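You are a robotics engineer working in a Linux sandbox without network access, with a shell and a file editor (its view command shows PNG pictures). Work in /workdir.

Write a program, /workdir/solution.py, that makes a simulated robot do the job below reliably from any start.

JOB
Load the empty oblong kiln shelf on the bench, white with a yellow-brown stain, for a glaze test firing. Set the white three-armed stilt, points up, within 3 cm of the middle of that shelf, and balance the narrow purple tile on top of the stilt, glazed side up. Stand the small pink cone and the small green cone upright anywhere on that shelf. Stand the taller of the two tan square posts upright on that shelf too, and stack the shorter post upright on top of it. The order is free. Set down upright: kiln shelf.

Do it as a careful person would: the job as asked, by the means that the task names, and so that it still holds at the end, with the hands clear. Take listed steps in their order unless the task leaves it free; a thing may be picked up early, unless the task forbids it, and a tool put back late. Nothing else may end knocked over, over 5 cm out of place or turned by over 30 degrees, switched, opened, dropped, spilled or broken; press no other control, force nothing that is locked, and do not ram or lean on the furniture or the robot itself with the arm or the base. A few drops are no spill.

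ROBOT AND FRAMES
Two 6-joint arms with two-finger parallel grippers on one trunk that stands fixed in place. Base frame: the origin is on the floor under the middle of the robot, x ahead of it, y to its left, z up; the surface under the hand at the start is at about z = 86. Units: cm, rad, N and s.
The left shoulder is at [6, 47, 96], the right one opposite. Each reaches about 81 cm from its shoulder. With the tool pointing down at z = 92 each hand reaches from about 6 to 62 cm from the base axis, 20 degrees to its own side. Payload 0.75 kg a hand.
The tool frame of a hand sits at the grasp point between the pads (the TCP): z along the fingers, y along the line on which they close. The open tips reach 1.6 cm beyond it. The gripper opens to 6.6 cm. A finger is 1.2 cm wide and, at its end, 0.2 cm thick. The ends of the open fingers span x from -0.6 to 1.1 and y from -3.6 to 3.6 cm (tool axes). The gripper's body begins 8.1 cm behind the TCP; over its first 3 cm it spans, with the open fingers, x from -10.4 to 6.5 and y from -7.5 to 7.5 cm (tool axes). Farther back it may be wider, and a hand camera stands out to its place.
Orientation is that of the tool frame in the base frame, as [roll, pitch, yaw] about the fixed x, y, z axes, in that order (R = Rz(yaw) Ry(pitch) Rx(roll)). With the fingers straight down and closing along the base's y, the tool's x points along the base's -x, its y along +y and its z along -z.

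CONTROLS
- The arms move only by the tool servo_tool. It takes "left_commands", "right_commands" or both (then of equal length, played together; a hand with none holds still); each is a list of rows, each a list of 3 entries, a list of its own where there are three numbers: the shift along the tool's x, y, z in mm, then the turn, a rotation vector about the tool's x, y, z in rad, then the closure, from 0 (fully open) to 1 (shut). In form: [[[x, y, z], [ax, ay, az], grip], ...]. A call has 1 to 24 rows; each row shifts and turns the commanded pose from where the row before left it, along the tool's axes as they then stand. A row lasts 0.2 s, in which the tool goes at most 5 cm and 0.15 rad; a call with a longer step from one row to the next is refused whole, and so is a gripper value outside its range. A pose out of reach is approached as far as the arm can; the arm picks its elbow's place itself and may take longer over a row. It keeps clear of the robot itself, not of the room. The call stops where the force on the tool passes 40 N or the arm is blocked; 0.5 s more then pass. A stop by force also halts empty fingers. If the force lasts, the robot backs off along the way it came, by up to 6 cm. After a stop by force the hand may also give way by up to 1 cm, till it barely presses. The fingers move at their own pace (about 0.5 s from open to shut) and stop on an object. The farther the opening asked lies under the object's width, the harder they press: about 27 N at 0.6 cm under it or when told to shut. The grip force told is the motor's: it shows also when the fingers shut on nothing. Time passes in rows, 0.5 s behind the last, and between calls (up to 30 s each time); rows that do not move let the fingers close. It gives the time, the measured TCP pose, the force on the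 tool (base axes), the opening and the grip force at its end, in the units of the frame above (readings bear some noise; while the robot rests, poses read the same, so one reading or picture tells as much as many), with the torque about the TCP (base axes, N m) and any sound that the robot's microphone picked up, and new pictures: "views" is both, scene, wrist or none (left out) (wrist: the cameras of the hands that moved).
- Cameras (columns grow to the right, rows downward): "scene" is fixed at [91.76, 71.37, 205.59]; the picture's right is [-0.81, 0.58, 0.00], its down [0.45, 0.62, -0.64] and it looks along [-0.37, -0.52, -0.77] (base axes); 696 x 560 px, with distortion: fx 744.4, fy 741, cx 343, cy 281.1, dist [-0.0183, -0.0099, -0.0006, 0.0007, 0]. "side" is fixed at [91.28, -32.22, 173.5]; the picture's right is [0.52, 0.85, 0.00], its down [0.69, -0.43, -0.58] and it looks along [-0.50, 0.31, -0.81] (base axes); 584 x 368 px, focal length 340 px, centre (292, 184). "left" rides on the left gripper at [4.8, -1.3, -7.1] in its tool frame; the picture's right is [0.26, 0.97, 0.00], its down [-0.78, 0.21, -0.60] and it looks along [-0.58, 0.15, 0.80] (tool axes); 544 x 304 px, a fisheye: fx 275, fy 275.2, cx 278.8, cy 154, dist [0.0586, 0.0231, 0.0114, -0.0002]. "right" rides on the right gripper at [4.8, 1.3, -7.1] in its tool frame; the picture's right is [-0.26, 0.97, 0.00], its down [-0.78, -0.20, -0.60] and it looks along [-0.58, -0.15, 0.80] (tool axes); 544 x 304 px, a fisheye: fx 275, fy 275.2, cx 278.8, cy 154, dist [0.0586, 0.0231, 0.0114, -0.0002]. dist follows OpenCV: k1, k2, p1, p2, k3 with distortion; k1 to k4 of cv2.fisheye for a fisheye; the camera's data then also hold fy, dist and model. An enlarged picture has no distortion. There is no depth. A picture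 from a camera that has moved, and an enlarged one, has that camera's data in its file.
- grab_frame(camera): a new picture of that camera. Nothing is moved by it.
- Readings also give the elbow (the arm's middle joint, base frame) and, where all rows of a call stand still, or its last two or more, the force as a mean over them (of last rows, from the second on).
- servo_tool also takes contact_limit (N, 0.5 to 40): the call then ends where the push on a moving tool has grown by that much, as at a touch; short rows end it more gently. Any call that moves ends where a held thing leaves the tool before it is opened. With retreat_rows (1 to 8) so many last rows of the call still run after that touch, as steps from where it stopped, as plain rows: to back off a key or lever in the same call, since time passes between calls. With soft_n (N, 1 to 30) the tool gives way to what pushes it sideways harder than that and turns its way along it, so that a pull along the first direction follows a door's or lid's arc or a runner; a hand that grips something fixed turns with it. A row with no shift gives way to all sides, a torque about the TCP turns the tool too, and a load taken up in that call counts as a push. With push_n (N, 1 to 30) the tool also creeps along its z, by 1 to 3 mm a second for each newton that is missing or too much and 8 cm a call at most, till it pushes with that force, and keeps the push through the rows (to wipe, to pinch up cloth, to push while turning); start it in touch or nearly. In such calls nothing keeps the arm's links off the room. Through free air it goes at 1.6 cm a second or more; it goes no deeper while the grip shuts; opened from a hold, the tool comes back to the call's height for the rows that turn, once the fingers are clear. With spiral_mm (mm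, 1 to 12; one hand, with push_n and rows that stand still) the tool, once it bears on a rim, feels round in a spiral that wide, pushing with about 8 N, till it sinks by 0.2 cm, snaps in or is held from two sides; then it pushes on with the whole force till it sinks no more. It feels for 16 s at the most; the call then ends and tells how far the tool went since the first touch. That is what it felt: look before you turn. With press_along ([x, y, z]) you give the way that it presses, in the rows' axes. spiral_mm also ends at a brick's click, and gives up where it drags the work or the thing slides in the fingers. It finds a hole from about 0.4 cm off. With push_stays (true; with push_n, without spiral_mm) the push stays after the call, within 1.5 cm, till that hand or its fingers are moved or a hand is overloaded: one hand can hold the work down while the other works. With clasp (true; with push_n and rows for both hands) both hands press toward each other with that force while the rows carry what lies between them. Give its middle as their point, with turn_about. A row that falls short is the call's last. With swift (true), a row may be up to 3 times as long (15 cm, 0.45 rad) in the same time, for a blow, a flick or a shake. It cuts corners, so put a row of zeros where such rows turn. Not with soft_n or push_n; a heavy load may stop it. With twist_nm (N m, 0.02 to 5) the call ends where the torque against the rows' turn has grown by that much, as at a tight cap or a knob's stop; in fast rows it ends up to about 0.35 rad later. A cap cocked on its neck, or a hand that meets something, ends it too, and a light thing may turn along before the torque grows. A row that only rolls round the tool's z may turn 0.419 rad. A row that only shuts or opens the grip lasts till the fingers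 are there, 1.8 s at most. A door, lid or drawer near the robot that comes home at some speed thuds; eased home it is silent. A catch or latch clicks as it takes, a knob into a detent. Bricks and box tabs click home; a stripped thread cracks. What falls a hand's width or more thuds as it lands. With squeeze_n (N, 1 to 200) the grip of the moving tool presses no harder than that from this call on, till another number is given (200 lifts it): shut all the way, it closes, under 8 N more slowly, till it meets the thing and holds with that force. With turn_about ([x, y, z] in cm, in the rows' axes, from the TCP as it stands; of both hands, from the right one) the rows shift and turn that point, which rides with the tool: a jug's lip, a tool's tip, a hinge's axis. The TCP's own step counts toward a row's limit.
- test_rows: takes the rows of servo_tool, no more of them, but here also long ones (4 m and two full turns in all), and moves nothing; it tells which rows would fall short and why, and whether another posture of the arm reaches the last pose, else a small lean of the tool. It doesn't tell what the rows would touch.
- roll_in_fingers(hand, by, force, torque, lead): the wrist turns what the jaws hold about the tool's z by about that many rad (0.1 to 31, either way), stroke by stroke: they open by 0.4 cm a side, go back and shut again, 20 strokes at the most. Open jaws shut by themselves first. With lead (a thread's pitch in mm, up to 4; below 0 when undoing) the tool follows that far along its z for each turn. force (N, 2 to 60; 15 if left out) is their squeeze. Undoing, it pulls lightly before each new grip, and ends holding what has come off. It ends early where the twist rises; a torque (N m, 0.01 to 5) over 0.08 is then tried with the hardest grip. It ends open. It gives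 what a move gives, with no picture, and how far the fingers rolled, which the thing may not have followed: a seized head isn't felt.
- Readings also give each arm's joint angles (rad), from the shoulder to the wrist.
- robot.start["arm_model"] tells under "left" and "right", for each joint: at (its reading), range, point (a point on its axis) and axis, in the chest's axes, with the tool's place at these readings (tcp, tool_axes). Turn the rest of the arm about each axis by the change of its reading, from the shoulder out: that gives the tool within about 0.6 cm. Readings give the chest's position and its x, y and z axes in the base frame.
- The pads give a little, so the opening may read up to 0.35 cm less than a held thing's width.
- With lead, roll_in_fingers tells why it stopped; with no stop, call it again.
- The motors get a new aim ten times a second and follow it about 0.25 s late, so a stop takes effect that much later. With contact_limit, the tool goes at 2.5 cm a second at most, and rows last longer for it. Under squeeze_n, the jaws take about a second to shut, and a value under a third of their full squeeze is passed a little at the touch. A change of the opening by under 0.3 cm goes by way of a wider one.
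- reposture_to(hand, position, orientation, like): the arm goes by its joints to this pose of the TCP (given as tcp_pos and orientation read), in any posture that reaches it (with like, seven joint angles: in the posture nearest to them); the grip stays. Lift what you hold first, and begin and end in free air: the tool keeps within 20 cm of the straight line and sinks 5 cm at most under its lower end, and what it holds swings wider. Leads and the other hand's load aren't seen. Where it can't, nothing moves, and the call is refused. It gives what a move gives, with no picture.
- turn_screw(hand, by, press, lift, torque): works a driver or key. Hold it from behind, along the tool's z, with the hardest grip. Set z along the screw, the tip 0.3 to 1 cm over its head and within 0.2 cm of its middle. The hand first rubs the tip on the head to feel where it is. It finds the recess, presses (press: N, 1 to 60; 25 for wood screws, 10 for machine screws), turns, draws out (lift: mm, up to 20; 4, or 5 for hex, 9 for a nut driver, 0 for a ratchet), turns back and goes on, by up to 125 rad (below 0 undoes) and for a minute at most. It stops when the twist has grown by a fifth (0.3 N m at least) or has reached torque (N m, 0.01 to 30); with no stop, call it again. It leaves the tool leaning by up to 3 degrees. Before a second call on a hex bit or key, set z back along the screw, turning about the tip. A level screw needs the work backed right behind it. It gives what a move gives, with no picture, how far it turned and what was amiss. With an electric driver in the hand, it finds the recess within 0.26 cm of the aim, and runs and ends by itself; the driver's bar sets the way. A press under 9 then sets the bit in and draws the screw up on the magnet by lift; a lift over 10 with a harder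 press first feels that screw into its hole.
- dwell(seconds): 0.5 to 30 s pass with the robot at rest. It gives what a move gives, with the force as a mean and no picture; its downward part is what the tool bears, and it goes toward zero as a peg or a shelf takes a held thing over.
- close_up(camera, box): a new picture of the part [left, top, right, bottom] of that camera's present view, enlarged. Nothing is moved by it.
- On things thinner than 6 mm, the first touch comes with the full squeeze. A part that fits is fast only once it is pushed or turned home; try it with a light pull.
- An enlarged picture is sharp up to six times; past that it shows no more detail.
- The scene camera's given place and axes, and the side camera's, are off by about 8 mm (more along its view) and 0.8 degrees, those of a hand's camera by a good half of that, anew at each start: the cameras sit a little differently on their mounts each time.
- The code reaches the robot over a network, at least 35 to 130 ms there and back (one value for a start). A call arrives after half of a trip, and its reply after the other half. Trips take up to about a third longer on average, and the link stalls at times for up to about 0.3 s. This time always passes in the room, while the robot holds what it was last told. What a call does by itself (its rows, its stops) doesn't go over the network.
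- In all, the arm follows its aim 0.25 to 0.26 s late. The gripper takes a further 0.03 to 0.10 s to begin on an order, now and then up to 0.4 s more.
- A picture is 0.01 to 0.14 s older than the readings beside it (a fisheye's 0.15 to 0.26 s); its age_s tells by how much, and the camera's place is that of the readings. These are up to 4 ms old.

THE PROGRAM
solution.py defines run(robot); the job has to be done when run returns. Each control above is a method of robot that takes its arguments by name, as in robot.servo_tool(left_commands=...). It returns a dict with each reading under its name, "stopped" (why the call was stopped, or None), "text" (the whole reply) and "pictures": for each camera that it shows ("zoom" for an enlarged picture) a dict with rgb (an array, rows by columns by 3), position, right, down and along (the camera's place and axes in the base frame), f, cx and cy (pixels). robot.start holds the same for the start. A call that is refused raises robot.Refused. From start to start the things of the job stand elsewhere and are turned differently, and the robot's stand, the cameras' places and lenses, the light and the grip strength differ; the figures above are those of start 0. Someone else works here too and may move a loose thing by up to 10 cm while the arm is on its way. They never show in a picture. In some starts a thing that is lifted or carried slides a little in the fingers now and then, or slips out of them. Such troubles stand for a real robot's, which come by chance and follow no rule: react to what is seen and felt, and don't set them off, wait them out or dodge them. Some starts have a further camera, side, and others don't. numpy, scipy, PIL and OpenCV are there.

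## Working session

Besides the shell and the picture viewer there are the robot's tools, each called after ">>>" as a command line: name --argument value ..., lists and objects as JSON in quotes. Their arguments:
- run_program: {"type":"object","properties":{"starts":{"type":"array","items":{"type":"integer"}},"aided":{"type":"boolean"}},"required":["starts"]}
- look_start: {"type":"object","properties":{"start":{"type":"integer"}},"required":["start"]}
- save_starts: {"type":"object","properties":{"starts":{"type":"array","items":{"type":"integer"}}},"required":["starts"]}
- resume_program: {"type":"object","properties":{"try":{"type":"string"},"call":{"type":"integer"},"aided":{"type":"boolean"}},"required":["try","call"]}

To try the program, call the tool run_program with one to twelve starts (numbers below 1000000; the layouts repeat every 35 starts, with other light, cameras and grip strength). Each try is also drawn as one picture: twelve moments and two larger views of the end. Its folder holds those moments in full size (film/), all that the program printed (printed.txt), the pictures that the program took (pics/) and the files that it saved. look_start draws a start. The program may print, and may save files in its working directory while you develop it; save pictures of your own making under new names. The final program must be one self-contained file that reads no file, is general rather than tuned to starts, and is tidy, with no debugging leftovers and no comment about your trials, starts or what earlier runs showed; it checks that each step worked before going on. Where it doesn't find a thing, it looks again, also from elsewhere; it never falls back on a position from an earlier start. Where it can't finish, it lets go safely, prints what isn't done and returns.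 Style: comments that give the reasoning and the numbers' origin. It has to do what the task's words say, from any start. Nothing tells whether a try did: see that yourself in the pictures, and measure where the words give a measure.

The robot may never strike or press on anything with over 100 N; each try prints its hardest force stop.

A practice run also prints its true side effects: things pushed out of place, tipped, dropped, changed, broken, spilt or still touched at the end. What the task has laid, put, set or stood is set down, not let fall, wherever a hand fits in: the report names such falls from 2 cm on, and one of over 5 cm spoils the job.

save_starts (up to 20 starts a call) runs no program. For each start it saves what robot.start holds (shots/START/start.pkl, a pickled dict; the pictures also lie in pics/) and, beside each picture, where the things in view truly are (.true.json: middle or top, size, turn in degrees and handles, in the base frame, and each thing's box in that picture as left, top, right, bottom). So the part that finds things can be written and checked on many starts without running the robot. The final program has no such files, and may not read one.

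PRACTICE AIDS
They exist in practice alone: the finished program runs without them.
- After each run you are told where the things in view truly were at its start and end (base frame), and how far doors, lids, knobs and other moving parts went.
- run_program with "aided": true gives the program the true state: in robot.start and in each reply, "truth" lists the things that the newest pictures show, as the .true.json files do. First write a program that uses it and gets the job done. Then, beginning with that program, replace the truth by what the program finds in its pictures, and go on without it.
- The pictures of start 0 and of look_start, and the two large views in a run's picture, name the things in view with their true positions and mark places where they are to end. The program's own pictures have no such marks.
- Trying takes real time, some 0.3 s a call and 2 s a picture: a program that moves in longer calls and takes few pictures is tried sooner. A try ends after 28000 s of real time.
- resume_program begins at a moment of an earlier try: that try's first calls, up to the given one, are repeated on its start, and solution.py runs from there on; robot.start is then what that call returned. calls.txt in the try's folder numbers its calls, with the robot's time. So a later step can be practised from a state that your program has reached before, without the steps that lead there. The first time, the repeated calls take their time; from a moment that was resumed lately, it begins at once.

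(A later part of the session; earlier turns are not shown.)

View /workdir/runs/038_start7142/film.png

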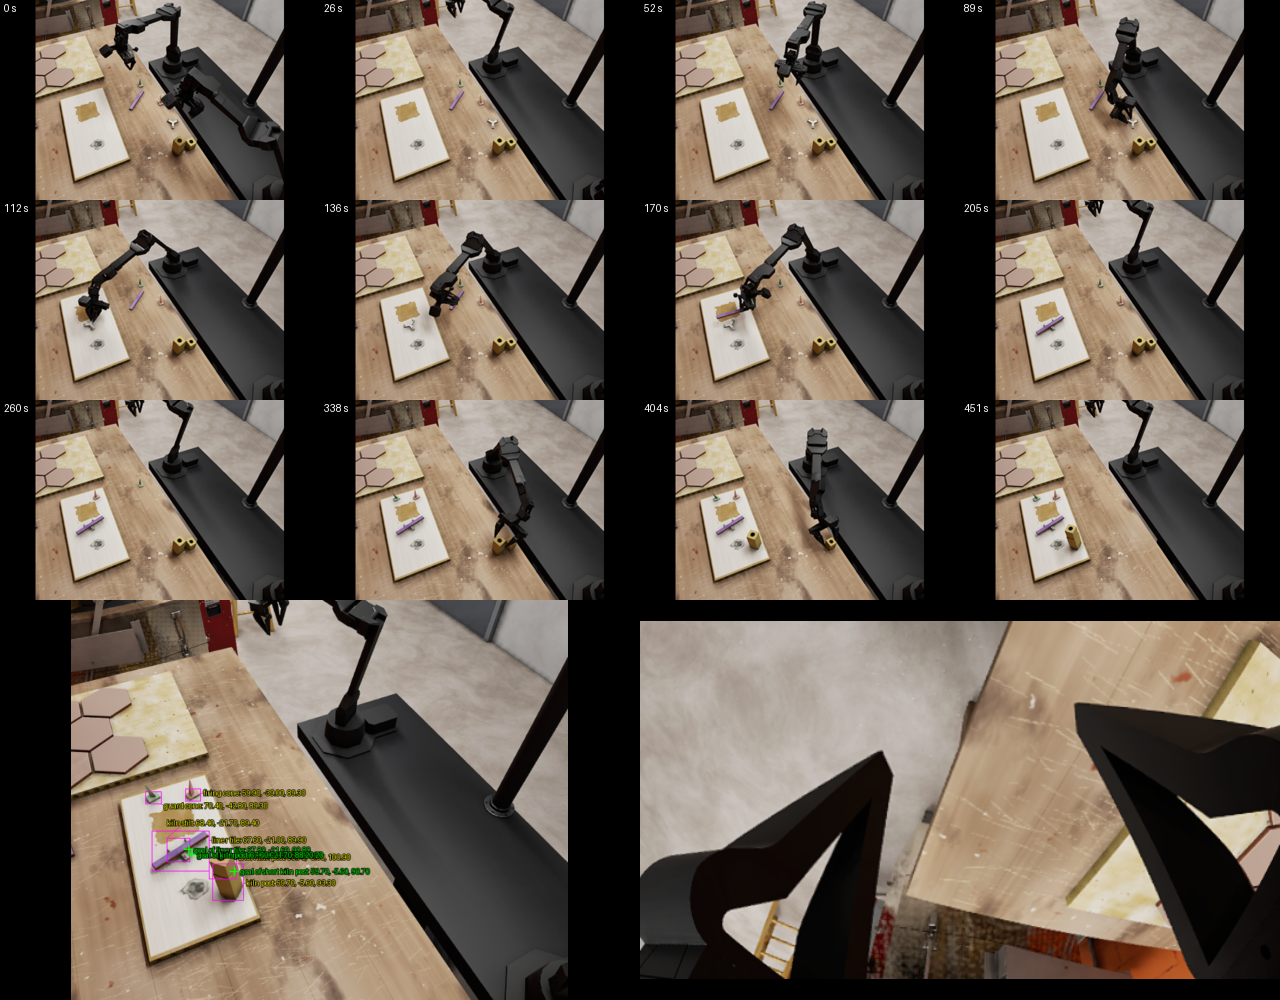

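View /workdir/runs/037_start6624/film.png

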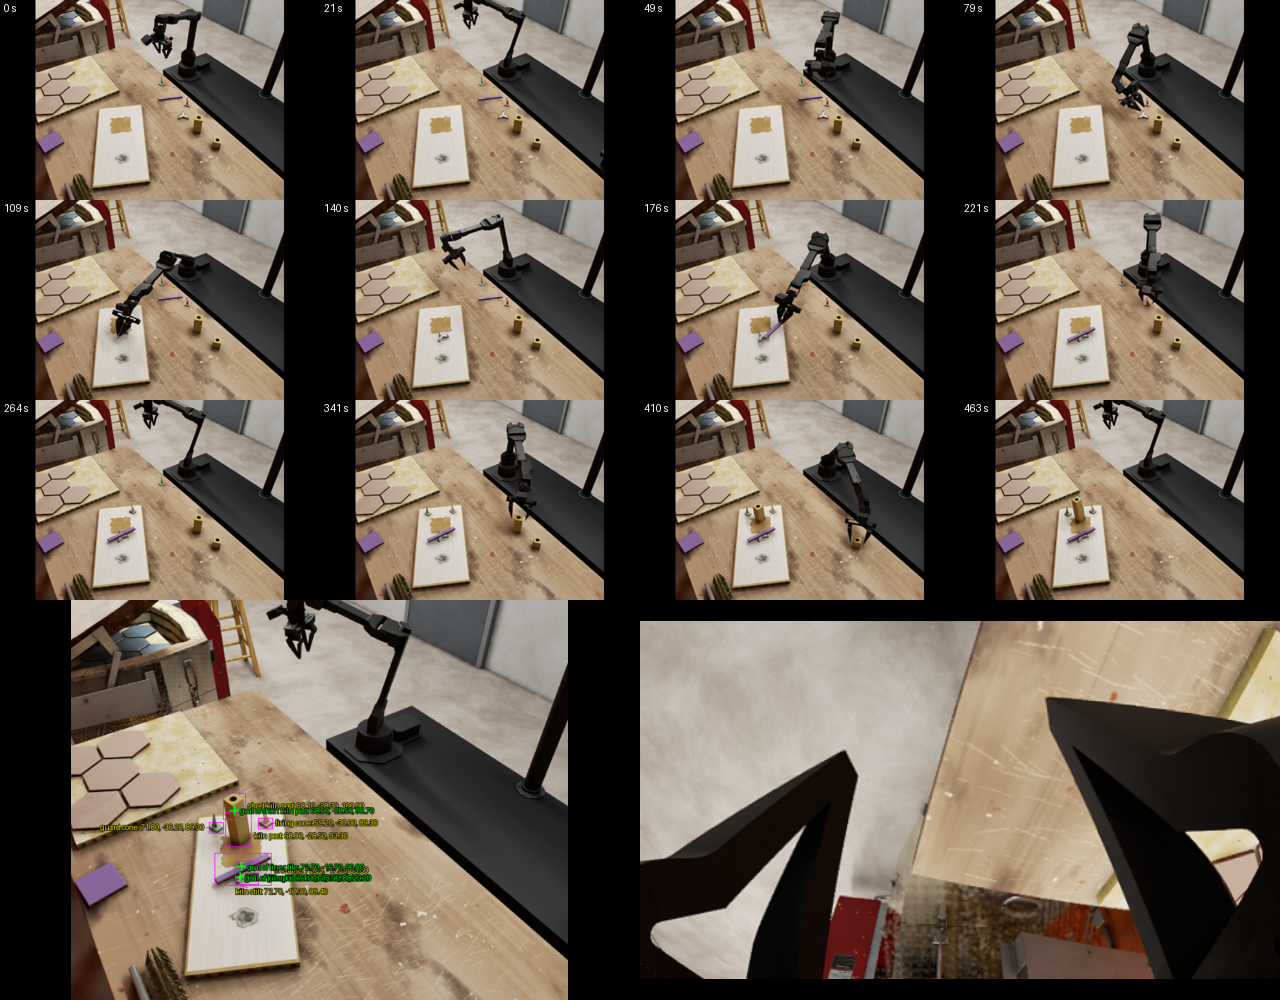

